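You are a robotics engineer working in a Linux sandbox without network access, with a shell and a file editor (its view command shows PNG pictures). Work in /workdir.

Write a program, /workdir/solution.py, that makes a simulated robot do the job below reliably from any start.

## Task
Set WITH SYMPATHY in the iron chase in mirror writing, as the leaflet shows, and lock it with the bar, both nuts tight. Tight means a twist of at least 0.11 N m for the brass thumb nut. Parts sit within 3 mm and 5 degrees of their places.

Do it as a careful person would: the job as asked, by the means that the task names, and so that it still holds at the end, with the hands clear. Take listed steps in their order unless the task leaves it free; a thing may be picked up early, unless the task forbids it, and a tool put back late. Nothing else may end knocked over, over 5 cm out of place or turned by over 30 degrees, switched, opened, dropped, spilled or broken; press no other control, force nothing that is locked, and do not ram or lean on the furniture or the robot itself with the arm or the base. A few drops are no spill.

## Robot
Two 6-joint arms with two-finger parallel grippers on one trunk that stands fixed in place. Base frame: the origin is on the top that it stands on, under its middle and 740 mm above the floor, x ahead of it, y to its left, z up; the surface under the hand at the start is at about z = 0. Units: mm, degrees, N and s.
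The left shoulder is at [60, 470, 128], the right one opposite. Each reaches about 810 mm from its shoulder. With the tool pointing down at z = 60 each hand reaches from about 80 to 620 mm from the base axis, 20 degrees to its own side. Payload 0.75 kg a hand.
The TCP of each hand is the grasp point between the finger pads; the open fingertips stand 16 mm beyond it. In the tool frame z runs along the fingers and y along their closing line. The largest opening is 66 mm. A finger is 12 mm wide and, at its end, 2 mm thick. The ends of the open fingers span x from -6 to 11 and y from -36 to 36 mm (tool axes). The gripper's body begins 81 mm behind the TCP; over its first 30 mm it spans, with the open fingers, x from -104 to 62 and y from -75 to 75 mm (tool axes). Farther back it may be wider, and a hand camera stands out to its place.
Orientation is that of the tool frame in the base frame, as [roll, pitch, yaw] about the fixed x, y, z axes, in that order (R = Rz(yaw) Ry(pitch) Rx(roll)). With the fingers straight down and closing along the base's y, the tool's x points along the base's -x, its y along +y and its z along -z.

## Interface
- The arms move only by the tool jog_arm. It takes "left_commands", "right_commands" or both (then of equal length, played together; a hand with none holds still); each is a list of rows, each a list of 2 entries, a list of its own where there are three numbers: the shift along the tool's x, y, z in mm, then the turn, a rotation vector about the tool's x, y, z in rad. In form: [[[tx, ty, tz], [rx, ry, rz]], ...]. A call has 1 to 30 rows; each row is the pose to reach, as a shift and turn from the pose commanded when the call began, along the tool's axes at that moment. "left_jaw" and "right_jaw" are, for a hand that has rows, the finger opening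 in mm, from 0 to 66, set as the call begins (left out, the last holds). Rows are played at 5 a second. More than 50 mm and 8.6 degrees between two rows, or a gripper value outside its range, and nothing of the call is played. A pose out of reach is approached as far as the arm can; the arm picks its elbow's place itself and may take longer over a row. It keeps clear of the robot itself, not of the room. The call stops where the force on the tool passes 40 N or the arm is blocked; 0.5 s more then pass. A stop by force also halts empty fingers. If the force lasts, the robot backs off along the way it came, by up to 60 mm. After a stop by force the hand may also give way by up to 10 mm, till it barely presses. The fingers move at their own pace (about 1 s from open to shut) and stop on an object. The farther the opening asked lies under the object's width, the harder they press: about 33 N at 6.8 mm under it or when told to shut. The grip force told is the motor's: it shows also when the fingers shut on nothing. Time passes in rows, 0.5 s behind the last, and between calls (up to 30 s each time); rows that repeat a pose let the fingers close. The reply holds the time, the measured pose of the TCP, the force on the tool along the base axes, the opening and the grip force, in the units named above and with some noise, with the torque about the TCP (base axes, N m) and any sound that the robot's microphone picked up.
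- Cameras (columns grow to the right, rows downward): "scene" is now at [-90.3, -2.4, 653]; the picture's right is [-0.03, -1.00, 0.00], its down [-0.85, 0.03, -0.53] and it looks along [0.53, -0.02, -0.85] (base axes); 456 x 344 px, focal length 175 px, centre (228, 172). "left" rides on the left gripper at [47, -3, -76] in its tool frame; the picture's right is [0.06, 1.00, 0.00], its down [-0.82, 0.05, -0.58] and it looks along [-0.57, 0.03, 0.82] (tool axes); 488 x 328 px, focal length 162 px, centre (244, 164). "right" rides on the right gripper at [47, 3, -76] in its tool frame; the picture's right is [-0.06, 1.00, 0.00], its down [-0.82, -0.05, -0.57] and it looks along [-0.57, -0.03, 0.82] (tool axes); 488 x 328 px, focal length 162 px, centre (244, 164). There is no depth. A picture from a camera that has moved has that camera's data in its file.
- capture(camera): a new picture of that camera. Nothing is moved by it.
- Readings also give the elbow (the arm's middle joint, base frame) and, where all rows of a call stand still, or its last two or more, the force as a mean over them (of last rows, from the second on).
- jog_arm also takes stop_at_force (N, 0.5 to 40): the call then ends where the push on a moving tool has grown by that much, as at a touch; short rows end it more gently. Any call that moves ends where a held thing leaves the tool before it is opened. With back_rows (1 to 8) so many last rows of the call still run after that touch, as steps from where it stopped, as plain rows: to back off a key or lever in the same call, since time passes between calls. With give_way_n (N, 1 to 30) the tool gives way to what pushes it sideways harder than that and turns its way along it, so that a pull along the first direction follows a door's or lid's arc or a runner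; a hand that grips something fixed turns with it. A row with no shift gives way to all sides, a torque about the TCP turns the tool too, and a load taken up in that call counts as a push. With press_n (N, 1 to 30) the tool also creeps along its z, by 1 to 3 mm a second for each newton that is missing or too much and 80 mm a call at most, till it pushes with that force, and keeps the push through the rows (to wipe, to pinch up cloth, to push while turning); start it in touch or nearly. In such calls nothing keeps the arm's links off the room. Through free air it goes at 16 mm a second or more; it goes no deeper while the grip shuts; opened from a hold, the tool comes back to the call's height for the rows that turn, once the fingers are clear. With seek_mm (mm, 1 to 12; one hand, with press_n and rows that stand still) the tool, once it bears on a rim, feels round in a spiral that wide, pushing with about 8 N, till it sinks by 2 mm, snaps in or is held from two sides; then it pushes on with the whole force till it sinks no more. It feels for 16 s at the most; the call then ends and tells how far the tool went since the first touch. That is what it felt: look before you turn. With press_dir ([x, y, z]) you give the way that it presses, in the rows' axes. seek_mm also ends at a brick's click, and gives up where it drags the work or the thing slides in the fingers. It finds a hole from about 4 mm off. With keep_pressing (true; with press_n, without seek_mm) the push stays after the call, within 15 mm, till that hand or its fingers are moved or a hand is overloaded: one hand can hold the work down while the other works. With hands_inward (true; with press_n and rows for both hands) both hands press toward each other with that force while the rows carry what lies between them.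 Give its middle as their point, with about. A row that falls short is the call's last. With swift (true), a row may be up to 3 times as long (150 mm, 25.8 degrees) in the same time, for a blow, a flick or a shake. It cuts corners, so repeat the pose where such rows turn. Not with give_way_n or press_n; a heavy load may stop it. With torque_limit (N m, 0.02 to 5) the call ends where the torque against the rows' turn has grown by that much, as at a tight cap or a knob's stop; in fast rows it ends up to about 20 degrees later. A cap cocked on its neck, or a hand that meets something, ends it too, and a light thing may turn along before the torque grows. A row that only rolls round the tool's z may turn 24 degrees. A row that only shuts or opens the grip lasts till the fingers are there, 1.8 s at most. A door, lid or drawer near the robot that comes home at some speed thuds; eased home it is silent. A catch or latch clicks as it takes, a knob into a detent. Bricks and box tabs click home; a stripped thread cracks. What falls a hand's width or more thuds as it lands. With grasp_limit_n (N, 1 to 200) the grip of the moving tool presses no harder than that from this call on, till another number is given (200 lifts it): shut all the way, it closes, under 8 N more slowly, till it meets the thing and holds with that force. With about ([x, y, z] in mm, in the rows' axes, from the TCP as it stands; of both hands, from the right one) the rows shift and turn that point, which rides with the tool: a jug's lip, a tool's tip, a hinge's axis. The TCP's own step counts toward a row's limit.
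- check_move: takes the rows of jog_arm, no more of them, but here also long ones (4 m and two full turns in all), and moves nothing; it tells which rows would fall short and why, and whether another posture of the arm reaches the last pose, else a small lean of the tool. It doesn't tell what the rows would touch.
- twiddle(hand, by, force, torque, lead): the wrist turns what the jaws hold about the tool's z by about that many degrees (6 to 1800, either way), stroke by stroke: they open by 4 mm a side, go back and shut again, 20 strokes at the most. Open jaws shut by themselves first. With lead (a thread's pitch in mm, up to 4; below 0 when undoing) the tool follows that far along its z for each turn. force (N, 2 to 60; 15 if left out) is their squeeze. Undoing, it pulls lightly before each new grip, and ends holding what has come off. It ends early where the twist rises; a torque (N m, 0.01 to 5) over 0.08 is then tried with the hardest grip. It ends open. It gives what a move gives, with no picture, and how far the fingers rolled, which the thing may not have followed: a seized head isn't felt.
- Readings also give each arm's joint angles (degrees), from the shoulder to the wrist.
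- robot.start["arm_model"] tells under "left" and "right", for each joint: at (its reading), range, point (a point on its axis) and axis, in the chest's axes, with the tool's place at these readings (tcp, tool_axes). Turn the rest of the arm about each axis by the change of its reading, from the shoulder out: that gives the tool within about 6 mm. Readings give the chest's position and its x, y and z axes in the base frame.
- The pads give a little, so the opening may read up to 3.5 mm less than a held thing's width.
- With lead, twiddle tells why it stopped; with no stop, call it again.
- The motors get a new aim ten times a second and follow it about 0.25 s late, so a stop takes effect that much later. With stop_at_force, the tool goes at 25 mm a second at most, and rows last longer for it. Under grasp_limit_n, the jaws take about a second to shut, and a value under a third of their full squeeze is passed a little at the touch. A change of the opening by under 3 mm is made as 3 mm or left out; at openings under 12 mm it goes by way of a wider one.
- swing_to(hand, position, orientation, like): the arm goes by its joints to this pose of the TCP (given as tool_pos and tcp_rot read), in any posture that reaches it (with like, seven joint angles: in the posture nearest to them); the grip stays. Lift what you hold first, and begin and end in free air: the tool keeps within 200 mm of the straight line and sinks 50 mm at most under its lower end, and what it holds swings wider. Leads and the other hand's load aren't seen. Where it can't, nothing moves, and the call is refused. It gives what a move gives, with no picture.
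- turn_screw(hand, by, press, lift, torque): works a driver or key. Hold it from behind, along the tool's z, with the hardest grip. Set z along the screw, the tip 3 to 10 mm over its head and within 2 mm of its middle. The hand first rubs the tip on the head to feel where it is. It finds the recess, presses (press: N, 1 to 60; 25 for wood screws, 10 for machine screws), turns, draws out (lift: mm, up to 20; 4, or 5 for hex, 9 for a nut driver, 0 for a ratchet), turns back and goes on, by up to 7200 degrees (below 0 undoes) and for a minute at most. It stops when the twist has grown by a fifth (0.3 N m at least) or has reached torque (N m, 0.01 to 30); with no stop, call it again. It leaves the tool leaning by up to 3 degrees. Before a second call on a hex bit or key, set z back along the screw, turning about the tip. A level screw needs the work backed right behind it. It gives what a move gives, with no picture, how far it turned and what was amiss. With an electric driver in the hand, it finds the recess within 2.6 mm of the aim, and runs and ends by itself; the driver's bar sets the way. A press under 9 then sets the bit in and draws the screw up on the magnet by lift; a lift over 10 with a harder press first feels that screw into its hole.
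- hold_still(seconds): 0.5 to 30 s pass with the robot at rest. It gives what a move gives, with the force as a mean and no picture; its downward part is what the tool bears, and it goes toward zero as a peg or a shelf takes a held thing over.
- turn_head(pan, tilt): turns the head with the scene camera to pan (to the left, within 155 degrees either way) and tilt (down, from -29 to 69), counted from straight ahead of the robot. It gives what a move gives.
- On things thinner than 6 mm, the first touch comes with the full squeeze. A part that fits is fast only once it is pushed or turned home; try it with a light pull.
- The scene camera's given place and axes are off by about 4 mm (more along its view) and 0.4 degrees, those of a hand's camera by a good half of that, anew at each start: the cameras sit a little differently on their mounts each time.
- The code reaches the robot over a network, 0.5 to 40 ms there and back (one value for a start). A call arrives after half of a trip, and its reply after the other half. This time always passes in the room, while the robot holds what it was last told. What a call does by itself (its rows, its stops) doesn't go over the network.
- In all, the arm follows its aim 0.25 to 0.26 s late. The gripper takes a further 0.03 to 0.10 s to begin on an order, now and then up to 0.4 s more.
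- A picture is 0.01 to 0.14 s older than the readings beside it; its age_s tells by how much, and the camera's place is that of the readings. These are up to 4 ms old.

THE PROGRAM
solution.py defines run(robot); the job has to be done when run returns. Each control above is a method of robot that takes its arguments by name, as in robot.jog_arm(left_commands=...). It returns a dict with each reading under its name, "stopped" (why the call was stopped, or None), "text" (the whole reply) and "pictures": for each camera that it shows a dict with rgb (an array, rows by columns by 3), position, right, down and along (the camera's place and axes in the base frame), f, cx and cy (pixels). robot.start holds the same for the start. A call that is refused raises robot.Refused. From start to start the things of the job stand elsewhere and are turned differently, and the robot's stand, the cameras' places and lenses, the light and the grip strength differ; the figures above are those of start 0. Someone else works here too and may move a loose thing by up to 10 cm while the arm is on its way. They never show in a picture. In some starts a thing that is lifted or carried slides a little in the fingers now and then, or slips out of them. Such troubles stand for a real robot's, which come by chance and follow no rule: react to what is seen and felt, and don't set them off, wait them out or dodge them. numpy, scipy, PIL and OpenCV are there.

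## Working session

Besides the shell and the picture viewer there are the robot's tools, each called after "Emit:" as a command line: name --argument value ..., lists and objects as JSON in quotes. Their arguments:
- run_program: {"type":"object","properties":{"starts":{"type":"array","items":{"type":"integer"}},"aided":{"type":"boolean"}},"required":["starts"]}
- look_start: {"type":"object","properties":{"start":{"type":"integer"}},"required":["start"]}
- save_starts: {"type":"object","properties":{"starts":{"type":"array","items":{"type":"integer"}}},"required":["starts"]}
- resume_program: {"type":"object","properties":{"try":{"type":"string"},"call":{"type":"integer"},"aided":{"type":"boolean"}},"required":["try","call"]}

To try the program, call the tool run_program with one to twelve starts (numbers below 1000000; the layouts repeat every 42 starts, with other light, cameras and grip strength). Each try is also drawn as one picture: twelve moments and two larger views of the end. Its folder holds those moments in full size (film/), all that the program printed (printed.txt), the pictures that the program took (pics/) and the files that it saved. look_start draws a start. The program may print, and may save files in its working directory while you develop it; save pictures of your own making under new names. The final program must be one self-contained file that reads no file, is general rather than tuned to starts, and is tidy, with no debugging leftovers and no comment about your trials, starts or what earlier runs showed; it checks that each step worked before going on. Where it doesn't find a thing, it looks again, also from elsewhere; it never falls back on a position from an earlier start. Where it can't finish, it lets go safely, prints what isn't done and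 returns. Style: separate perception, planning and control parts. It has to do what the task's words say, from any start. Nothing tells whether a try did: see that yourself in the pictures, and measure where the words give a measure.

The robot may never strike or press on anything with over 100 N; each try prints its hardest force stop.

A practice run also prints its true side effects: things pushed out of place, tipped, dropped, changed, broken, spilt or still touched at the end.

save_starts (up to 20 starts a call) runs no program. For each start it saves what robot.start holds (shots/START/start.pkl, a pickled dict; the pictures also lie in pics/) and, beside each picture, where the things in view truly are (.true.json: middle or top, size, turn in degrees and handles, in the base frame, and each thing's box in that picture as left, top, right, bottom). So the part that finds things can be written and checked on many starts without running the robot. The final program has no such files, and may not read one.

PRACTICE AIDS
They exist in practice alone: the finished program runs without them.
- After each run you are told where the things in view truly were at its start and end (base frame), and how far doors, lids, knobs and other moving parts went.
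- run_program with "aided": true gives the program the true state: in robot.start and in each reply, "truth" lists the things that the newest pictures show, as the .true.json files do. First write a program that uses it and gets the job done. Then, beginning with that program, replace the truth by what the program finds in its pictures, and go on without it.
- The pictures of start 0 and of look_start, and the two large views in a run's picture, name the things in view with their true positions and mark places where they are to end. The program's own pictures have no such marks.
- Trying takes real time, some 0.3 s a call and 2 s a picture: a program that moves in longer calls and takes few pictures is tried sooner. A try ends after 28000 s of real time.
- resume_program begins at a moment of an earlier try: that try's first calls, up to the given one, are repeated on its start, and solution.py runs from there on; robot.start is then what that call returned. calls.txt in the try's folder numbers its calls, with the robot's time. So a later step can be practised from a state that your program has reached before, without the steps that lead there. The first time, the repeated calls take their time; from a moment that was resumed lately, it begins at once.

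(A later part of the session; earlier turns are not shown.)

```bash
cd /workdir; cat src/50_chain.py src/60_plan.py; cat dev/devhead.py dev/build.sh
```

```text
# ======================================================================================================
# Planning
# ======================================================================================================

class Chain:
    """An arm's nominal kinematics: waist, shoulder, elbow, forearm roll, wrist pitch and wrist roll."""

    def __init__(self, model, chest):
        points = np.array(model['point']) + chest
        tool = pose(np.array(model['tool_axes']).T, np.array(model['tcp']) + chest)
        self.shoulder = points[1]
        self.lengths = np.linalg.norm(np.diff([points[1], points[3], points[5], tool[:3, 3]], axis=0), axis=1)
        self.start = pose(Rotation.from_matrix(tool[:3, :3]).as_matrix(), tool[:3, 3])
        self.limits = np.delete(model['range'], 2, axis=0).T * DEG
        self.limits[:, 1:3] += (self.solve(self.start) - np.delete(model['at'], 2) * DEG)[1:3]

    def links(self, joints):
        """The tool's pose, and each joint's axis and pivot."""
        waist = rz(joints[0])
        upper = waist @ ry(joints[1])
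        fore = upper @ ry(joints[2])
        wrist = fore @ rz(joints[3]) @ ry(joints[4])
        elbow = self.shoulder + self.lengths[0] * upper[:, 2]
        centre = elbow + self.lengths[1] * fore[:, 2]
        return (pose(wrist @ rz(joints[5]), centre + self.lengths[2] * wrist[:, 2]),
                np.array([UP, waist[:, 1], waist[:, 1], fore[:, 2], wrist[:, 1], wrist[:, 2]]),
                np.array([self.shoulder, self.shoulder, elbow, centre, centre, centre]))

    def forward(self, joints):
        return self.links(joints)[0]

    def solve(self, tools):
        """The postures for one or many tool poses; not a number where a pose is out of reach."""
        upper, fore, hand = self.lengths
        x, y, z = np.moveaxis(tools[..., :3, 3] - hand * tools[..., :3, 2] - self.shoulder, -1, 0)
        bend = (x * x + y * y + z * z - upper ** 2 - fore ** 2) / (2 * upper * fore)
        waist, elbow = np.arctan2(y, x), np.arccos(np.where(np.abs(bend) > 1, np.nan, bend))
        shoulder = np.arctan2(np.hypot(x, y), z) - np.arctan2(fore * np.sin(elbow), upper + fore * bend)
        first, second, third = np.moveaxis(tools[..., :3, :3], -2, 0)
        for_waist, for_pitch = waist[..., None], (shoulder + elbow)[..., None]
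        ahead = np.cos(for_waist) * first + np.sin(for_waist) * second
        aside = np.cos(for_waist) * second - np.sin(for_waist) * first
        under = np.cos(for_pitch) * ahead - np.sin(for_pitch) * third
        along = np.sin(for_pitch) * ahead + np.cos(for_pitch) * third
        return np.stack([waist, shoulder, elbow, np.arctan2(aside[..., 2], under[..., 2]),
                         np.arccos(np.clip(along[..., 2], -1, 1)), np.arctan2(along[..., 1], -along[..., 0])], -1)

    def slack(self, joints):
        """How far postures are from the joints' limits, a stretched elbow and a straight wrist."""
        low = np.maximum(self.limits[0], np.array([-120, -180, 12, -100, 12, -180]) * DEG)
        high = np.minimum(self.limits[1], np.array([120, 180, 180, 100, 180, 180]) * DEG)
        return np.nan_to_num(np.minimum(joints - low, high - joints).min(-1), nan=-np.pi)


SAFE_HEIGHT = 60.0
PUSH_OPENING = 56
NEVER = np.inf
NUT_HOLD = pose(ry(np.pi), (NUT_HALF[2] - 15 + TIP[2]) * UP)
Grasp = collections.namedtuple('Grasp', 'hold width cost')
Pick = collections.namedtuple('Pick', 'cost arm grasp opening')
Move = collections.namedtuple('Move', 'cost part pick target rest')


def box_points(low, high, spacing, radius):
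    """Points on a box's surface, each with the room that it needs."""
    points = lattice(*[np.linspace(a, b, int(np.ceil((b - a) / spacing)) + 1) for a, b in zip(low, high)])
    points = points[(np.isclose(points, low) | np.isclose(points, high)).any(1)]
    return np.c_[points, np.full(len(points), radius)]


@functools.lru_cache
def hand_points(opening):
    """The fingers at an opening, and the rail, camera, bracket and wrist behind them, in tool axes."""
    half = opening / 2
    finger = [box_points((-1.25 - 0.36 * back, half + 0.1 * back, TIP[2] - back),
                         (8.85 + 0.3 * back, half + 2 + 0.45 * back, TIP[2] - back + 1e-3), 4 + back / 4, back / 25)
              for back in (0, 3, 6, 10, 15, 20, 26, 33, 41, 50, 62)]
    finger = np.vstack(finger + [box_points((-28, half + 8, -81), (29, half + 40, -47), 20, 4)])
    body = [((-25, -77, -110), (25, 77, -81)), ((25, -25, -100), (65, 25, -76)),
            ((-110, -30, -150), (-55, 30, -102)), ((-40, -50, -220), (40, 50, -110))]
    return np.vstack([finger, finger * (1, -1, 1, 1)] + [box_points(low, high, 22, 6) for low, high in body])


def load_points(shape, held):
    points = box_points(-shape.half, shape.half, 12, 0)
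    return np.c_[apply(held, points[:, :3]), points[:, 3]]


def clearance(tool, points, solids):
    """The least room between points that ride on the tool and the table or one of the solids."""
    places = apply(tool, points[:, :3])
    least, low, high = (places[:, 2] - points[:, 3]).min(), places.min(0) - 20, places.max(0) + 20
    for frame, half in solids:
        extent = np.abs(frame[:3, :3]) @ half
        if (frame[:3, 3] + extent > low).all() and (frame[:3, 3] - extent < high).all():
            beyond = np.abs((places - frame[:3, 3]) @ frame[:3, :3]) - half
            least = min(least, (np.linalg.norm(np.maximum(beyond, 0), axis=1) - points[:, 3]).min())
    return least


def grasp_at(tip, closing, approach, width, cost):
    return Grasp(pose(np.c_[np.cross(closing, approach), closing, approach], tip) @ shift(*-TIP), width, cost)


def shallow_grasps(shape, axis, top, depth, pitches):
    """Grasps from above whose fingertips reach just so deep, as the chase's walls allow no more."""
    return [grasp_at((top - depth + 5 * abs(np.sin(pitch))) * UP, sign * np.eye(3)[axis],
                     turn(pitch * np.eye(3)[axis]) @ -UP, 2 * shape.half[axis], (pitch / (25 * DEG)) ** 2)
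            for pitch in np.array(pitches) * DEG for sign in (-1, 1)]


def slid(grasps, distances):
    return [Grasp(shift(y=distance) @ hold, width, cost + abs(distance) / 20)
            for distance in distances for hold, width, cost in grasps]


@functools.lru_cache
def setting_grasps(shape):
    """The grasps in which a part can be put in its place."""
    if shape is NUT:
        return [Grasp(yaw @ NUT_HOLD @ shift(-1), 2 * NUT_HALF[0], 0) for yaw in symmetries(NUT)]
    if shape is BAR:
        return shallow_grasps(shape, 0, shape.half[2], 9, (0, -12, 12, -24, 24))
    if shape is STRIP:
        return slid(shallow_grasps(shape, 0, shape.half[2], 6, (0, -12, 12, -24, 24)), (0, -22, 22))
    return shallow_grasps(shape, 1, shape.half[2] - GLYPH_HEIGHT, 6.3, (0, -10, 10, -20, 20, -30, 30))


@functools.lru_cache
def carrying_grasps(shape):
    """Grasps through a part's middle from all round it."""
    if shape is NUT:
        closings, tip = [(rz(yaw)[:, 0], 2 * NUT_HALF[0], 0) for yaw in np.arange(0, 180, 30) * DEG], 3 * UP
    else:
        axes = (0, 2) if shape in (STRIP, BAR) else (0, 1, 2)
        closings, tip = [(np.eye(3)[axis], 2 * shape.half[axis], axis == 2) for axis in axes], -UP
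    grasps = [grasp_at(tip, sign * closing, turn(angle * closing) @ (np.eye(3)[0] if closing[2] else -UP), width, cost)
              for closing, width, cost in closings for sign in (-1, 1) for angle in np.arange(0, 360, 10) * DEG]
    return slid(grasps, (0, -35, 35, -70, 70)) if shape is STRIP else grasps


def backed_off(tools, height=SAFE_HEIGHT + 18):
    """The poses from which the tool comes in along its fingers, and from which its camera sees the goal."""
    tips = tools[..., 2, 3] + tools[..., 2, :3] @ TIP
    result = np.array(tools)
    result[..., :3, 3] -= tools[..., :3, 2] * 48
    result[..., 2, 3] += np.maximum(height - tips + 48 * tools[..., 2, 2], 0)
    return result


class Planner:
    """Chooses grasps, resting places, ways and viewpoints that the arms reach and that touch nothing."""

    def __init__(self, bench, arms, base):
        self.bench, self.arms, self.base = bench, arms, base
        self.failures = []
        self.fixtures = [MAT_SOLID, LEAFLET_SOLID, (base @ shift(z=300), np.array([50, 50, 300]))]
        self.fixtures += [(shift(47, y, MAT_TOP + 4), np.array([3.5, 3.5, 4])) for y in (-152, 152)]
        for arm in arms:
            foot = base @ shift(*arm.chain.shoulder[:2])
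            self.fixtures += [(foot @ pose(rz(yaw * DEG)), np.array([101, 42, 16])) for yaw in (0, 45, 90, 135)]
            self.fixtures += [(foot @ pose(rz(yaw * DEG)), np.array([58, 45, 160])) for yaw in (0, 60, 120)]

    def obstacles(self, *but):
        return self.fixtures + [solid for part in self.bench.parts if part not in but for solid in part.solids()]

    def strain(self, arm, tools):
        """What it costs an arm to work at these poses; infinite where it can't."""
        joints = arm.solve(tools)
        slack = np.minimum(arm.chain.slack(joints), arm.chain.slack(arm.solve(backed_off(tools))))
        tilt = np.arccos(np.clip(-tools[..., 2, 2], -1, 1))
        wrist = tools[..., :2, 3] - 130 * tools[..., :2, 2]
        crowding = sum(np.exp((160 - np.linalg.norm(wrist - column[:2, 3], axis=-1)) / 30)
                       for column in (self.base, arm.calibration.shoulder))
        cost = 3 * np.exp(-np.maximum(slack, 0) / (7 * DEG)) + (tilt / (30 * DEG)) ** 2 + np.minimum(crowding, 5)
        cost = cost + (np.maximum(65 * DEG - np.nan_to_num(joints[..., 2]), 0) / (25 * DEG)) ** 2
        for failed_arm, failed in self.failures:
            if failed_arm is arm:
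                apart = np.linalg.norm((tools - failed)[..., :3, :] * (40, 40, 40, 1), axis=(-2, -1))
                cost = cost + 3 * np.exp(-(apart / 25) ** 2)
        return np.where((slack > 2 * DEG) & (tilt < 52 * DEG), cost, NEVER)

    def _arc(self, arm, start, end, points):
        """Postures from one to another, lifted where the hand or its load would sink on the way."""
        postures = np.linspace(start, end, 2 + int(np.abs(end - start)[:5].max() / (6 * DEG) + abs(end - start)[5] / (20 * DEG)))
        tools = np.array([arm.tool_at(joints) for joints in postures])
        lowest = (tools[:, 2, :3] @ points[:, :3].T).min(1) + tools[:, 2, 3]
        tools[1:-1, 2, 3] += np.maximum(min(SAFE_HEIGHT + 15, max(lowest[0], lowest[-1], SAFE_HEIGHT)) - lowest[1:-1], 0)
        return list(arm.solve(tools[1:]))

    def route(self, arm, start, goal, load=None, carried=None, before=(), after=(), room=4.0):
        """A free way from a posture to a tool pose, or None; the robot is asked about the whole trip."""
        points = hand_points(66) if load is None else np.vstack([hand_points(50), load])
        solids, end = self.obstacles(carried), arm.solve(goal)
        ends = [arm.tool_at(start), goal]
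        raised = [shift(z=max(150 - tool[2, 3], 0)) @ tool for tool in ends]
        central = [shift(x=np.clip(-10 - tool[0, 3], -110, 130)) @ tool for tool in raised]
        for vias in ([], raised, central, central[:1], central[1:]):
            stops = [start] + [arm.solve(tool) for tool in vias] + [end]
            if arm.chain.slack(np.array(stops[1:])).min() <= 0:
                continue
            path = [joints for a, b in zip(stops, stops[1:]) for joints in self._arc(arm, a, b, points)]
            if (arm.chain.slack(np.array(path)).min() > -4 * DEG
                    and all(clearance(arm.tool_at(joints), points, solids) > room for joints in path[:-1])
                    and arm.permits([*before, *path, *after])):
                return path
        return None

    def _pick(self, part, arm, grasp, cost):
        """The pick with the widest opening that leaves the fingers room, or None."""
        tool, solids = part.frame @ grasp.hold, self.obstacles(part)
        shut = clearance(tool, hand_points(round(grasp.width)), solids)
        for spare in (14, 9, 6) if shut > 1 else ():
            room = min(shut, clearance(tool, hand_points(round(grasp.width + spare)), solids))
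            if room > (1 if spare == 6 else min(shut - 0.5, 2.5)):
                return Pick(cost + 3 * np.exp(-room / 1.5) + (14 - spare) / 10, arm, grasp, round(grasp.width + spare))
        return None

    def _picks(self, part, grasps, extra=None):
        tools, picks = part.frame @ np.array([grasp.hold for grasp in grasps]), []
        for arm in self.arms:
            costs = self.strain(arm, tools) + [grasp.cost for grasp in grasps] + (extra[arm] if extra else 0)
            picks += [self._pick(part, arm, grasps[index], costs[index]) for index in np.nonzero(costs < NEVER)[0]]
        return sorted(filter(None, picks), key=lambda pick: pick.cost)

    def _workable(self, move):
        arm, hold = move.pick.arm, move.pick.grasp.hold
        take, leave = move.part.frame @ hold, move.target @ hold
        above, load = arm.solve(backed_off(take)), load_points(move.part.shape, inverse(hold))
        there = self.route(arm, arm.joints, backed_off(take), after=[arm.solve(take)])
        return there is not None and self.route(arm, above, shift(z=55) @ leave, load, move.part, there,
                                                [arm.solve(leave)]) is not None

    def _setting_costs(self, shape, goals):
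        """For each arm and setting grasp, the cheapest of the goals and its cost."""
        grasps = setting_grasps(shape)
        tools = np.array(goals)[:, None] @ np.array([grasp.hold for grasp in grasps])
        free = np.array([[clearance(tool, hand_points(40), self.fixtures) > 2 for tool in row] for row in tools])
        costs = {arm: np.where(free, self.strain(arm, tools), NEVER) for arm in self.arms}
        return grasps, {arm: cost.min(0) for arm, cost in costs.items()}, {arm: cost.argmin(0) for arm, cost in costs.items()}

    def direct(self, part, goals):
        """A move that takes a part straight to one of its goals, or None."""
        grasps, costs, best = self._setting_costs(part.shape, goals)
        for pick in self._picks(part, grasps, costs)[:8]:
            index = next(index for index, grasp in enumerate(grasps) if grasp is pick.grasp)
            move = Move(pick.cost, part, pick, goals[best[pick.arm][index]], None)
            if self._workable(move):
                return move
        return None

    def _free_spots(self, part):
        """Places on the mat with room round them, and a cost for how crowded each is."""
        spots = lattice(np.arange(-115.0, 116, 23), np.arange(-375.0, 376, 25), [MAT_TOP + 6])
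        room = (MAT_HALF + 25 - np.abs(spots[:, :2])).min(1)
        for frame, half in self.obstacles(part)[1:]:
            room = np.minimum(room, np.linalg.norm(np.maximum(np.abs(apply(inverse(frame), spots)) - half, 0), axis=1))
        return spots[room > 26] * (1, 1, 0), 4 * np.exp((26 - room[room > 26]) / 14)

    def _releases(self, part, picks, stance):
        """Ways to hold a part on or nearly on a face so that it settles there: cost, pick and its rotation."""
        half, releases = part.shape.half, []
        for pick in picks:
            closing = stance @ pick.grasp.hold[:3, 1]
            footing = 7 if part.shape is NUT else np.abs(np.cross(stance.T @ UP, pick.grasp.hold[:3, 1])) @ half
            steadiness = np.arctan2(footing, np.abs(stance[2]) @ half) - 15 * DEG
            for tilt in np.array([0, -10, 10, -20, 20] if footing < 30 else [0]) * DEG:
                rotation = turn(tilt * closing) @ stance
                slant = np.arccos(np.clip(-(rotation @ pick.grasp.hold[:3, 2])[2], -1, 1))
                if abs(tilt) <= max(steadiness, 0) and slant < 46 * DEG and abs(closing[2]) < 0.1:
                    releases.append((pick.cost + (tilt / (14 * DEG)) ** 2, slant, pick, rotation))
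        return releases

    def relay(self, part, goals=None):
        """A move that lays a part down elsewhere, upright if it can be, and best where it can then be set."""
        picks = self._picks(part, carrying_grasps(part.shape))
        spots, crowding = self._free_spots(part)
        yaws = np.arange(0, 360, 30) * DEG
        places = np.array([pose(rz(yaw), spot + MAT_TOP * UP) for spot in spots for yaw in yaws])
        ways = np.linalg.norm(places[:, :3, 3] - part.centre, axis=1)
        worth = np.repeat(crowding, len(yaws)) + ways / 400 + 2 * (ways < 30)
        if goals:
            grasps, costs, _ = self._setting_costs(part.shape, goals)
            tools = places[:, None] @ shift(z=part.shape.half[2]) @ np.array([grasp.hold for grasp in grasps])
            onward = [self.strain(arm, tools) + costs[arm] + [grasp.cost for grasp in grasps] for arm in self.arms]
            worth += np.minimum(np.min(onward, (0, 2)), 15) + np.linalg.norm(places[:, :3, 3] - goals[0][:3, 3], axis=1) / 400
        stances = [np.eye(3)] + [turned(angle) for turned in (ry, rx) for angle in (np.pi / 2, -np.pi / 2)] + [rx(np.pi)]
        for stance in stances[:1] if part.shape is STRIP else stances:
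            choices, rest = [], pose(stance, np.abs(stance[2]) @ part.shape.half * UP)
            for cost, _, pick, rotation in self._releases(part, picks, stance):
                release = pose(rotation, np.abs(rotation[2]) @ part.shape.half * UP)
                if part.shape is NUT and stance[2, 2] > 0.9:
                    release[2, 3] -= 5.8 * np.sin(lean(release))
                total = cost + worth + self.strain(pick.arm, places @ release @ pick.grasp.hold)
                choices += [(total[index], pick, places[index], release) for index in np.argsort(total)[:12]]
            solids, asked = self.obstacles(part), 0
            for cost, pick, place, release in sorted(choices, key=lambda choice: choice[0])[:400]:
                move = Move(cost, part, pick, place @ release, place @ rest)
                load = load_points(part.shape, np.eye(4))
                if (cost < NEVER and asked < 12
                        and clearance(move.target @ pick.grasp.hold, hand_points(round(pick.grasp.width + 10)), solids) > 1.5
                        and clearance(shift(z=3) @ move.target, load, solids[1:]) > 8):
                    asked += 1
                    if self._workable(move):
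                        return move
        return None

    def make_room(self, part):
        """A move that takes away a loose neighbour of a part that can't be gripped."""
        points = load_points(part.shape, np.eye(4))
        gaps = {other: clearance(shift(z=50) @ part.frame, points, [(shift(z=50) @ frame, half) for frame, half in other.solids()])
                for other in self.bench.parts if other is not part and not other.set and other.shape is not CHASE}
        near = sorted((other for other in gaps if gaps[other] < 20), key=gaps.get)
        return next(filter(None, map(self.relay, near[:3])), None)

    def next_move(self, parts, goals):
        """The next move toward having one of the parts at a goal: straight there, by way of the mat, or of a neighbour."""
        for plan in (lambda part: self.direct(part, goals), lambda part: self.relay(part, goals), self.make_room):
            moves = list(filter(None, map(plan, parts)))
            if moves:
                return min(moves, key=lambda move: move.cost)
        return None

    def push(self, slot):
        """The arm and the tool pose at which open fingers just touch a strip that lies in its place."""
        tools, tips = [], hand_points(PUSH_OPENING)[:, :3]
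        for tilt in np.array([-10, 0, 10, 20]) * DEG:
            tool = pose(tool_down(0, tilt), (0, 0, 6 - STRIP_HALF[2])) @ shift(*-TIP)
            low = apply(tool, tips)[apply(tool, tips)[:, 2] < STRIP_HALF[2] + 1]
            tools.append(self.bench.chase.frame @ slot.frame @ shift(-low[:, 0].max() - STRIP_HALF[0] - ROUNDING) @ tool)
        return self.easiest(tools)

    def easiest(self, tools):
        """The arm and the one of these tool poses that suit each other best."""
        choices = [(cost + arm.parked + np.abs(arm.solve(tool) - arm.joints)[5] / 3, arm, tool)
                   for arm in self.arms for cost, tool in zip(self.strain(arm, np.array(tools)), tools) if cost < NEVER]
        return min(choices, key=lambda choice: choice[0])[1:] if choices else None

    def viewpoints(self, points, normals, count, heights, tilts, pitch, seen=(), arms=None):
        """Picks arms and tool poses whose pictures together show these bits of surface best."""
        reach = 1.3 * max(heights)
        axes = [np.arange(low - reach, high + reach, pitch) for low, high in zip(points.min(0)[:2], points.max(0)[:2])]
        places = lattice(*axes, heights)
        places = places[(places[:, 0] > -230) & (places[:, 0] < 140)]
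        rotations = [tool_down(yaw, tilt) for yaw in np.arange(0, 360, 30) * DEG for tilt in np.array(tilts) * DEG]
        tools = np.tile(np.array([pose(rotation) for rotation in rotations]), (len(places), 1, 1))
        tools[:, :3, 3] = np.repeat(places, len(rotations), axis=0)
        arms = arms or self.arms
        strains = np.array([self.strain(arm, tools) + 0.5 * arm.parked for arm in arms])
        usable = np.nonzero(strains.min(0) < 6)[0]
        usable = RANDOM.permutation(usable)[:int(1.2e6 / len(points))]
        tools, strain, takers = tools[usable], strains.min(0)[usable], strains.argmin(0)[usable]

        def shown(cameras):
            sight = np.float32(points)[None] - np.float32(cameras[:, None, :3, 3])
            distance = np.linalg.norm(sight, axis=-1)
            x, y, z = np.moveaxis(sight @ np.float32(cameras[:, :3, :3]), -1, 0)
            free = (np.abs(x) < 1.3 * z) & (np.abs(y) < 0.9 * z) & ((y < -0.3 * z) | (np.abs(x) < 0.22 * z + 0.25 * np.maximum(y, 0)))
            facing = np.maximum(-(sight * np.float32(normals)).sum(-1) / distance, 0)
            return free * (facing * 150 / np.maximum(distance, 130)) ** 2

        showing = shown(tools @ np.array([arm.calibration.mount for arm in arms])[takers])
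        need = np.exp(-1.5 * shown(np.array([view.frame for view in seen])).sum(0)) if seen else np.ones(len(points))
        showing, chosen, solids = 1 - np.exp(-1.5 * showing), [], self.obstacles()
        for _ in range(count):
            merit = showing @ np.float32(need) * np.exp(-strain / 12)
            for index in np.argsort(-merit)[:40]:
                arm, strain[index] = arms[takers[index]], NEVER
                if clearance(tools[index], hand_points(66), solids) > 12 and self.route(arm, arm.joints, tools[index]):
                    chosen.append((arm, tools[index]))
                    need = need * (1 - showing[index])
                    break
        return chosen


import sys, time, pickle, os
sys.path.insert(0, '/workdir/dev')
from base import Logged
np.set_printoptions(precision=2, suppress=True, linewidth=200)
cv2.setNumThreads(1)
_log = open('dev.txt' if '/runs/' in os.getcwd() else os.environ.get('DEVLOG', '/dev/null'), 'w', buffering=1)
KIND, STOP, START, DD = ["survey"], [99], [0], np.array([1, 1, 1, 57.3, 57.3, 57.3])
def say(*a): print(*a, file=_log)
def desc(p): return f"{p.shape.name}({p.centre[0]:.1f},{p.centre[1]:.1f},{p.centre[2]:.1f}) y{heading(p.frame)/DEG:.0f} t{lean(p.frame)/DEG:.0f} m{p.match:.2f} g{p.gain:.0f} v{len(p.views)}{'F' * p.flat}{'?' * (not p.sure)}"
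def rep(a, label, T):
    r = a.reply; t = a.tool()
    say(label, 't', r['clock'], (difference(t, T) * DD).round(1), 'F', r[a.name + '_wrist_force'], 'o', r[a.name + '_opening'], r[a.name + '_grasp_force'])
#!/bin/bash
# build.sh [extra python line] : dev build; build.sh final : tidy build
cd /workdir
cat src/*.py dev/devhead.py > dev/sol.py
if [ "$1" = final ]; then cat src/*.py | grep -v '#dev$' > solution.py
elif [ -f "$1" ]; then cat dev/sol.py "$1" > solution.py
else (cat dev/sol.py; echo "$1") > solution.py; fi
python3 -c "import ast;ast.parse(open('solution.py').read())"; python3 -m pyflakes solution.py 2>/dev/null | head
```

```bash
cd /workdir; cat src/30_camera.py
```

```text
# ======================================================================================================
# Perception: cameras and the mat
# ======================================================================================================

def reported_pose(picture):
    left, _, right = np.linalg.svd(np.array([picture['right'], picture['down'], picture['along']]).T)
    return pose(left @ right, picture['position'])


class View:
    """A picture with its camera's pose and lens (focal length and centre)."""

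    def __init__(self, rgb, frame, lens):
        self.rgb, self.frame, self.lens = rgb, frame, np.array(lens, float)
        smooth = cv2.GaussianBlur(rgb.astype(np.float32), (0, 0), 1.0) + 4
        red, green, blue = np.moveaxis(smooth, -1, 0)
        self.green = (green > 1.25 * red) & (green > 1.02 * blue) & (green > 25)
        self.pale = (smooth.min(-1) > 0.72 * smooth.max(-1)) & (green > 85)

    def rays(self, pixels):
        flat = (pixels - self.lens[1:]) / self.lens[0]
        return np.concatenate([flat, np.ones(flat.shape[:-1] + (1,))], -1)

    def on_level(self, pixels, height):
        rays = self.rays(pixels) @ self.frame[:3, :3].T
        reach = (height - self.frame[2, 3]) / np.minimum(rays[..., 2], -1e-3)
        return self.frame[:3, 3] + rays * reach[..., None]

    def project(self, points):
        local = (points - self.frame[:3, 3]) @ self.frame[:3, :3]
        return self.lens[1:] + self.lens[0] * local[..., :2] / np.maximum(local[..., 2:], 0.1)

    def colour_cast(self):
        """The gains of red, green and blue that give the mat its true colour; None without enough mat."""
        mat = self.rgb[::3, ::3][self.green[::3, ::3]] + 2.0
        return np.exp([-0.42, 0, -0.21]) / np.median(mat / mat[:, 1:2], axis=0) if len(mat) > 800 else None

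    def classify(self, balance, mount, opening):
        """Labels each pixel by its colour, and as hidden where the fingers are."""
        self.balance = balance
        smooth = (cv2.GaussianBlur(self.rgb.astype(np.float32), (0, 0), 0.8) + 2) * np.float32(balance)
        red, yellow = np.log(smooth[..., 0] / smooth[..., 1]), np.log(smooth[..., 1] / smooth[..., 2])
        warm = red + 0.12 * np.maximum(yellow, 0) > 0.1
        labels = np.where(red < -0.2, MAT, PLAIN).astype(np.uint8)
        corners = self.frame[:3, :3].T @ (np.c_[rectangle(*MAT_HALF - 3), [MAT_TOP] * 4] - self.frame[:3, 3]).T
        rays = self.rays(lattice(np.arange(0.0, labels.shape[1], 4), np.arange(0.0, labels.shape[0], 4)) + 2)
        over_mat = (rays @ np.cross(corners.T, np.roll(corners.T, -1, axis=0)).T > 0).all(1)
        over_mat = cv2.resize(np.uint8(over_mat).reshape(-1, labels.shape[0] // 4).T, labels.shape[::-1])
        labels[(labels == PLAIN) & (over_mat > 0)] = STEEL
        labels[warm] = WOOD
        labels[ndimage.binary_fill_holes(warm) & ~warm & (red > -0.1) & (cv2.blur(np.float32(warm), (21, 21)) > 0.4)] = WOOD
        labels[(red > -0.15) & (yellow > np.interp(smooth[..., 1], (160, 215, 240), (0.68, 0.55, 0.17)))] = BRASS
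        for side in (-1, 1):
            outline = np.int32(self.project(apply(self.frame @ inverse(mount), (FINGER + (0, opening / 2, 0)) * (1, side, 1))))
            cv2.fillPoly(labels, [outline], HIDDEN)
            cv2.polylines(labels, [outline], True, HIDDEN, 5)
        labels[:2] = labels[-2:] = labels[:, :2] = labels[:, -2:] = HIDDEN
        self.labels, self.yellow = labels, np.int8(np.clip(100 * yellow, -120, 120))
        del self.green, self.pale

    def labels_at(self, points, image=None):
        columns, rows = np.clip(self.project(points), 0, np.array(self.labels.shape[::-1]) - 1).astype(int).T
        return (self.labels if image is None else image)[rows, columns]


def mat_misfit(view, mats, stride):
    """For each mat pose (x, y, yaw): how many pixels are green beside that mat or pale upon it."""
    rows, columns = np.mgrid[0:view.green.shape[0]:stride, 0:view.green.shape[1]:stride].reshape(2, -1)
    points = view.on_level(np.c_[columns, rows] + 0.5, MAT_TOP)
    near = np.linalg.norm(points - view.frame[:3, 3], axis=1) < 2.8 * view.frame[2, 3]
    green, pale = points[near & view.green[rows, columns]], points[near & view.pale[rows, columns]]

    def beyond(some, mat):
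        return (np.abs((some[:, :2] - mat[:2]) @ rz(mat[2])[:2, :2]) - MAT_HALF).max(1, initial=-1e3)

    return np.array([(beyond(green, mat) > 1).sum() + (beyond(pale, mat) < -1).sum() for mat in mats])


def find_mat(picture):
    """The mat's frame in the robot's base frame, from a scene picture; None if it isn't in view."""
    view = View(picture['rgb'], reported_pose(picture), (picture['f'], picture['cx'], picture['cy']))
    solid = cv2.morphologyEx(view.green.astype(np.uint8), cv2.MORPH_OPEN, np.ones((3, 3), np.uint8))
    labels, count = ndimage.label(ndimage.binary_dilation(solid, iterations=4))
    if count == 0:
        return None
    rows, columns = np.nonzero(solid * (labels == np.bincount(labels[solid > 0]).argmax()))
    if len(rows) < 2500:
        return None
    points = view.on_level(np.c_[columns, rows] + 0.5, MAT_TOP)[:, :2]
    corners = cv2.boxPoints(cv2.minAreaRect(points.astype(np.float32)))
    across = min(corners[1] - corners[0], corners[2] - corners[1], key=np.linalg.norm)
    mat = np.r_[corners.mean(0), np.arctan(across[1] / across[0])]
    for step in (32, 16, 8, 4, 2, 2, 1):
        choices = mat + lattice(*[(0, -1, 1)] * 3) * [step / 2, step, step / 800]
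        mat = choices[mat_misfit(view, choices, 1).argmin()]
    return pose(rz(mat[2]), (mat[0], mat[1], 0))


class GridFit:
    """Finds a hand camera's pose from the lines printed on the mat."""

    def __init__(self, view):
        self.view = view
        grey = view.rgb.astype(np.float32) @ np.float32([0.3, 0.5, 0.2])
        grey = np.log(cv2.GaussianBlur(grey, (0, 0), 1.1) + 4)
        gx, gy = cv2.Sobel(grey, -1, 1, 0) / 8, cv2.Sobel(grey, -1, 0, 1) / 8
        xx, yy, xy = (cv2.Sobel(grey, -1, *order) / 4 for order in ((2, 0), (0, 2), (1, 1)))
        ridge = np.maximum(np.hypot((xx - yy) / 2, xy) - (xx + yy) / 2, 0)
        angle = np.arctan2(cv2.GaussianBlur(-xy * ridge, (0, 0), 2),
                           cv2.GaussianBlur((yy - xx) / 2 * ridge, (0, 0), 2)) / 2
        nx, ny = np.cos(angle), np.sin(angle)
        crest = -(xx * nx * nx + 2 * xy * nx * ny + yy * ny * ny)
        offset = (gx * nx + gy * ny) / np.maximum(crest, 1e-6)
        inner = cv2.erode(view.green.astype(np.uint8), np.ones((9, 9), np.uint8))
        crest = (crest * inner * (np.abs(offset) < 0.6))[2:-2, 2:-2]
        rows, columns = np.nonzero(crest > 0.004)
        order = np.argsort(-crest[rows, columns])[:2000]
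        self.weight = np.minimum(crest[rows, columns][order] / 0.03, 1)
        at = (rows[order] + 2, columns[order] + 2)
        self.pixels = np.c_[at[1] + offset[at] * nx[at], at[0] + offset[at] * ny[at]] + 0.5
        self.tangents = np.c_[ny[at], -nx[at]]

    def _marks(self):
        """Each mark's ray, the axis that its line crosses, its place on that axis and its weight."""
        view = self.view
        points = view.on_level(self.pixels, MAT_TOP)
        along = np.abs(unit(view.on_level(self.pixels + self.tangents, MAT_TOP) - points))
        axis = (along[:, 0] > along[:, 1]).astype(int)
        near = np.linalg.norm(points - view.frame[:3, 3], axis=1) < 3.2 * (view.frame[2, 3] - MAT_TOP)
        weight = self.weight * near * (along.max(1) > 0.93)
        return view.rays(self.pixels), axis, points[np.arange(len(axis)), axis], weight

    def search(self, angle, depth):
        """Turns and lifts the camera, within these bounds, till the marks fall on a regular grid."""
        frame = self.view.frame
        rays, axis, _, weight = self._marks()
        rays = unit(rays) @ frame[:3, :3].T
        used = np.nonzero((weight > 0) & (rays[:, 2] < -0.45))[0][:600]
        rays, axis, weight = rays[used].astype(np.float32), axis[used], weight[used].astype(np.float32)
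        height = frame[2, 3] - MAT_TOP
        count = int(np.ceil(angle / (np.clip(200 / height, 0.8, 1.4) * DEG)))
        turns = lattice(*[np.linspace(-angle, angle, 2 * count + 1)] * 3)
        turns = Rotation.from_rotvec(turns[np.linalg.norm(turns, axis=1) <= 1.2 * angle]).as_matrix()
        turned = rays @ turns.astype(np.float32).transpose(0, 2, 1)
        slope = np.where(axis == 0, turned[..., 0], turned[..., 1]) / -turned[..., 2]
        families = np.c_[weight * (axis == 0), weight * (axis == 1)]
        lifts = np.linspace(-depth, depth, 2 * int(np.ceil(depth / 4)) + 1)
        scores = []
        for lift in lifts:
            phase = slope * np.float32((height + lift) * 2 * np.pi / GRID_PITCH)
            scores.append(np.hypot(np.cos(phase) @ families, np.sin(phase) @ families).sum(1))
        i, j = np.unravel_index(np.argmax(scores), (len(lifts), len(turns)))
        self.view.frame = pose(turns[j] @ frame[:3, :3], frame[:3, 3] + lifts[i] * UP)

    def choose_cell(self, expected, spread):
        """Slides the camera onto the grid; the mat's outline and the expected place say which cell."""
        _, axis, place, weight = self._marks()
        wave = -weight * np.exp(2j * np.pi * place / GRID_PITCH)
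        slide = np.array([-np.angle(wave[axis == k].sum()) for k in (0, 1)]) * GRID_PITCH / (2 * np.pi)
        slides = slide + lattice(*[(-GRID_PITCH, 0, GRID_PITCH)] * 2)
        cost = mat_misfit(self.view, np.c_[-slides, np.zeros(len(slides))], 4) / 4
        cost = cost + (((self.view.frame[:2, 3] + slides - expected[:2, 3]) / spread) ** 2).sum(1) / 2
        self.view.frame = shift(*slides[cost.argmin()]) @ self.view.frame

    def refine(self, expected, covariance):
        """Fits the pose. Returns the number of marks that fit and their information on pose and lens."""
        view, prior = self.view, np.linalg.inv(covariance)
        for width in (2.5, 1.5, 1.0, 0.7, 0.5, 0.5):
            rays, axis, place, weight = self._marks()
            rotation, origin, each = view.frame[:3, :3], view.frame[:3, 3], np.arange(len(axis))
            normal = np.zeros_like(rays)
            normal[each, axis] = origin[2] - MAT_TOP
            normal[:, 2] = (np.floor(place / GRID_PITCH) + 0.5) * GRID_PITCH - origin[axis]
            local, outer = normal @ rotation, rays @ rotation.T
            scale = view.lens[0] / np.hypot(local[:, 0], local[:, 1])
            error = scale * (local * rays).sum(1)
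            slopes = np.zeros((len(axis), 9))
            slopes[each, axis] = -outer[:, 2]
            slopes[:, 2] = outer[each, axis]
            slopes[:, 3:6] = np.cross(outer, normal)
            slopes[:, 6:] = -np.c_[(local[:, :2] * rays[:, :2]).sum(1), local[:, :2]] / view.lens[0]
            slopes *= scale[:, None]
            trust = weight / (1 + (error / width) ** 2) ** 2 / 0.6 ** 2
            information = slopes.T @ (slopes * trust[:, None])
            pull = prior @ difference(expected, view.frame) - slopes[:, :6].T @ (trust * error)
            view.frame = nudged(view.frame, np.linalg.solve(information[:6, :6] + prior, pull))
        fitting = (weight > 0) & (np.abs(error) < 0.7)
        share = weight[fitting].sum() / max(weight.sum(), 1e-9)
        count = min((fitting & (axis == 0)).sum(), (fitting & (axis == 1)).sum()) if share > 0.5 else 0
        lens_pull = -slopes[:, 6:].T @ (trust * error)
        return count, information, lens_pull


class Calibration:
    """Learns from hand pictures where an arm's tool and camera truly are for given joint readings."""

    OFFSETS, GAINS, BASE, MOUNT, LENS = slice(0, 6), slice(6, 12), slice(12, 18), slice(18, 24), slice(24, 27)
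    SPREAD = np.r_[np.array([1.2, 0.8, 0.8, 3, 2, 2.5]) * DEG, [0.003] * 6, [8, 8, 2], np.array([0.25, 0.25, 0.4]) * DEG,
                   [2.5] * 3, [0.25 * DEG] * 3, [1.2, 0.7, 0.7]]
    SCATTER = np.diag(np.r_[[0.4] * 3, [0.12 * DEG] * 3] ** 2)

    def __init__(self, chain, base, mount, lens, posture):
        self.chain, self.posture = chain, posture
        self.given_base, self.given_mount, self.given_lens = base @ shift(*chain.shoulder), mount, np.array(lens)
        self.values = np.zeros(len(self.SPREAD))
        self.covariance = np.diag(self.SPREAD ** 2)
        self.sightings, self.finger_sightings, self.casts = [], [], []
        self._unpack()

    def _unpack(self):
        self.shoulder = nudged(self.given_base, self.values[self.BASE])
        self.base = self.shoulder @ shift(*-self.chain.shoulder)
        self.mount = nudged(self.given_mount, self.values[self.MOUNT])
        self.lens = self.given_lens + self.values[self.LENS]

    def _true_joints(self, joints):
        return joints + self.values[self.OFFSETS] + self.values[self.GAINS] * (joints - self.posture)

    def tool(self, joints):
        return self.base @ self.chain.forward(self._true_joints(joints))

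    def joints(self, tool):
        """The readings at which the tool truly has this pose."""
        true, gains = self.chain.solve(inverse(self.base) @ tool), self.values[self.GAINS]
        return (true - self.values[self.OFFSETS] + gains * self.posture) / (1 + gains)

    def _camera(self, joints):
        """The camera's pose, and how it and the lens change with each of the values."""
        tool, axes, pivots = self.chain.links(self._true_joints(joints))
        tool, axes, pivots = self.base @ tool, axes @ self.base[:3, :3].T, apply(self.base, pivots)
        camera = tool @ self.mount
        slopes = np.zeros((9, len(self.values)))
        slopes[:6, self.OFFSETS] = np.c_[np.cross(axes, camera[:3, 3] - pivots), axes].T
        slopes[:6, self.GAINS] = slopes[:6, self.OFFSETS] * (joints - self.posture)
        slopes[:6, self.BASE] = np.eye(6)
        slopes[:3, 15:18] = np.cross(np.eye(3), camera[:3, 3] - self.shoulder[:3, 3]).T
        slopes[:6, self.MOUNT] = np.kron(np.eye(2), tool[:3, :3])
        slopes[6:, self.LENS] = np.eye(3)
        return camera, slopes

    def _solve(self):
        information = np.diag(self.SPREAD ** -2)
        pull = -information @ self.values
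        for joints, frame, lens, weight in self.sightings:
            camera, slopes = self._camera(joints)
            error = np.r_[difference(frame, camera), lens - self.lens]
            weighted = slopes.T @ weight / (1 + error @ weight @ error / 40)
            information, pull = information + weighted @ slopes, pull + weighted @ error
        for fingers, weight in self.finger_sightings:
            seen = self.mount @ fingers
            slopes = np.zeros((6, len(self.values)))
            slopes[:, self.MOUNT] = np.eye(6)
            slopes[:3, 21:24] = np.cross(np.eye(3), seen[:3, 3] - self.mount[:3, 3]).T
            information = information + slopes.T @ weight @ slopes
            pull = pull + slopes.T @ weight @ difference(np.eye(4), seen)
        self.covariance = np.linalg.inv(information)
        self.values = self.values + self.covariance @ pull
        self._unpack()

    def _find_fingers(self, view, opening):
        """Learns how the camera sits on the hand from the outline of the empty fingers."""
        inside = View(view.rgb, self.mount, self.lens)
        inside.labels, inside.balance = np.full(view.rgb.shape[:2], PLAIN), np.ones(3)
        reaches = (2.5, 1.5) if self.finger_sightings else (14, 10, 6, 4, 2.5, 1.5)
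        fingers = fit_edges(Part(fingers_shape(opening), np.eye(4)), [inside], [], reaches, [4] * 3 + [0.4 * DEG] * 3)
        if fingers.match > 0.6:
            scatter = 0.3 * np.linalg.pinv(fingers.information) + np.diag([0.3] * 3 + [0.8 * DEG] * 3) ** 2
            self.finger_sightings.append((inverse(self.mount) @ fingers.frame, np.linalg.inv(scatter)))
            self._solve()

    def _place(self, view, covariance, learn):
        spread, expected = np.sqrt(np.diag(covariance)), view.frame
        grid = GridFit(view)
        if len(grid.pixels) < 100:
            return False
        if spread[3:].max() > 0.3 * DEG:
            grid.search(min(3.5 * spread[3:].max(), 8 * DEG), min(3.5 * spread[2], 24))
        grid.choose_cell(expected, spread[:2] + 1)
        count, information, lens_pull = grid.refine(expected, 4 * covariance)
        error = difference(view.frame, expected)
        if count < 40 or error @ np.linalg.solve(covariance, error) > 70:
            view.frame = expected
            return False
        if learn and count >= 100 and len(self.sightings) < 45:
            measured = np.linalg.inv(information + np.diag([1e-3] * 6 + [0.02] * 3))
            step = measured[:, 6:] @ lens_pull
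            measured[:6, :6] += self.SCATTER
            self.sightings.append((view.joints, nudged(view.frame, step), view.lens + step[6:], np.linalg.inv(measured)))
            for _ in range(6 if len(self.sightings) < 6 else 1):
                self._solve()
        return True

    def locate(self, picture, opening, learn=True):
        """Makes a labelled view of a hand picture, placed by the mat's grid where enough of that is seen."""
        view = View(picture['rgb'], None, self.lens)
        view.calibration, view.picture, view.opening = self, picture, opening
        if learn and opening > 45 and len(self.finger_sightings) < 12:
            self._find_fingers(view, opening)
        view.joints = self.chain.solve(reported_pose(picture) @ inverse(self.given_mount))
        view.frame, slopes = self._camera(view.joints)
        view.located = self._place(view, (slopes @ self.covariance @ slopes.T)[:6, :6] + 2 * self.SCATTER, learn)
        self.casts += [cast for cast in [view.colour_cast()] if cast is not None]
        view.classify(np.median(self.casts or [np.ones(3)], axis=0), self.mount, opening)
        return view
```

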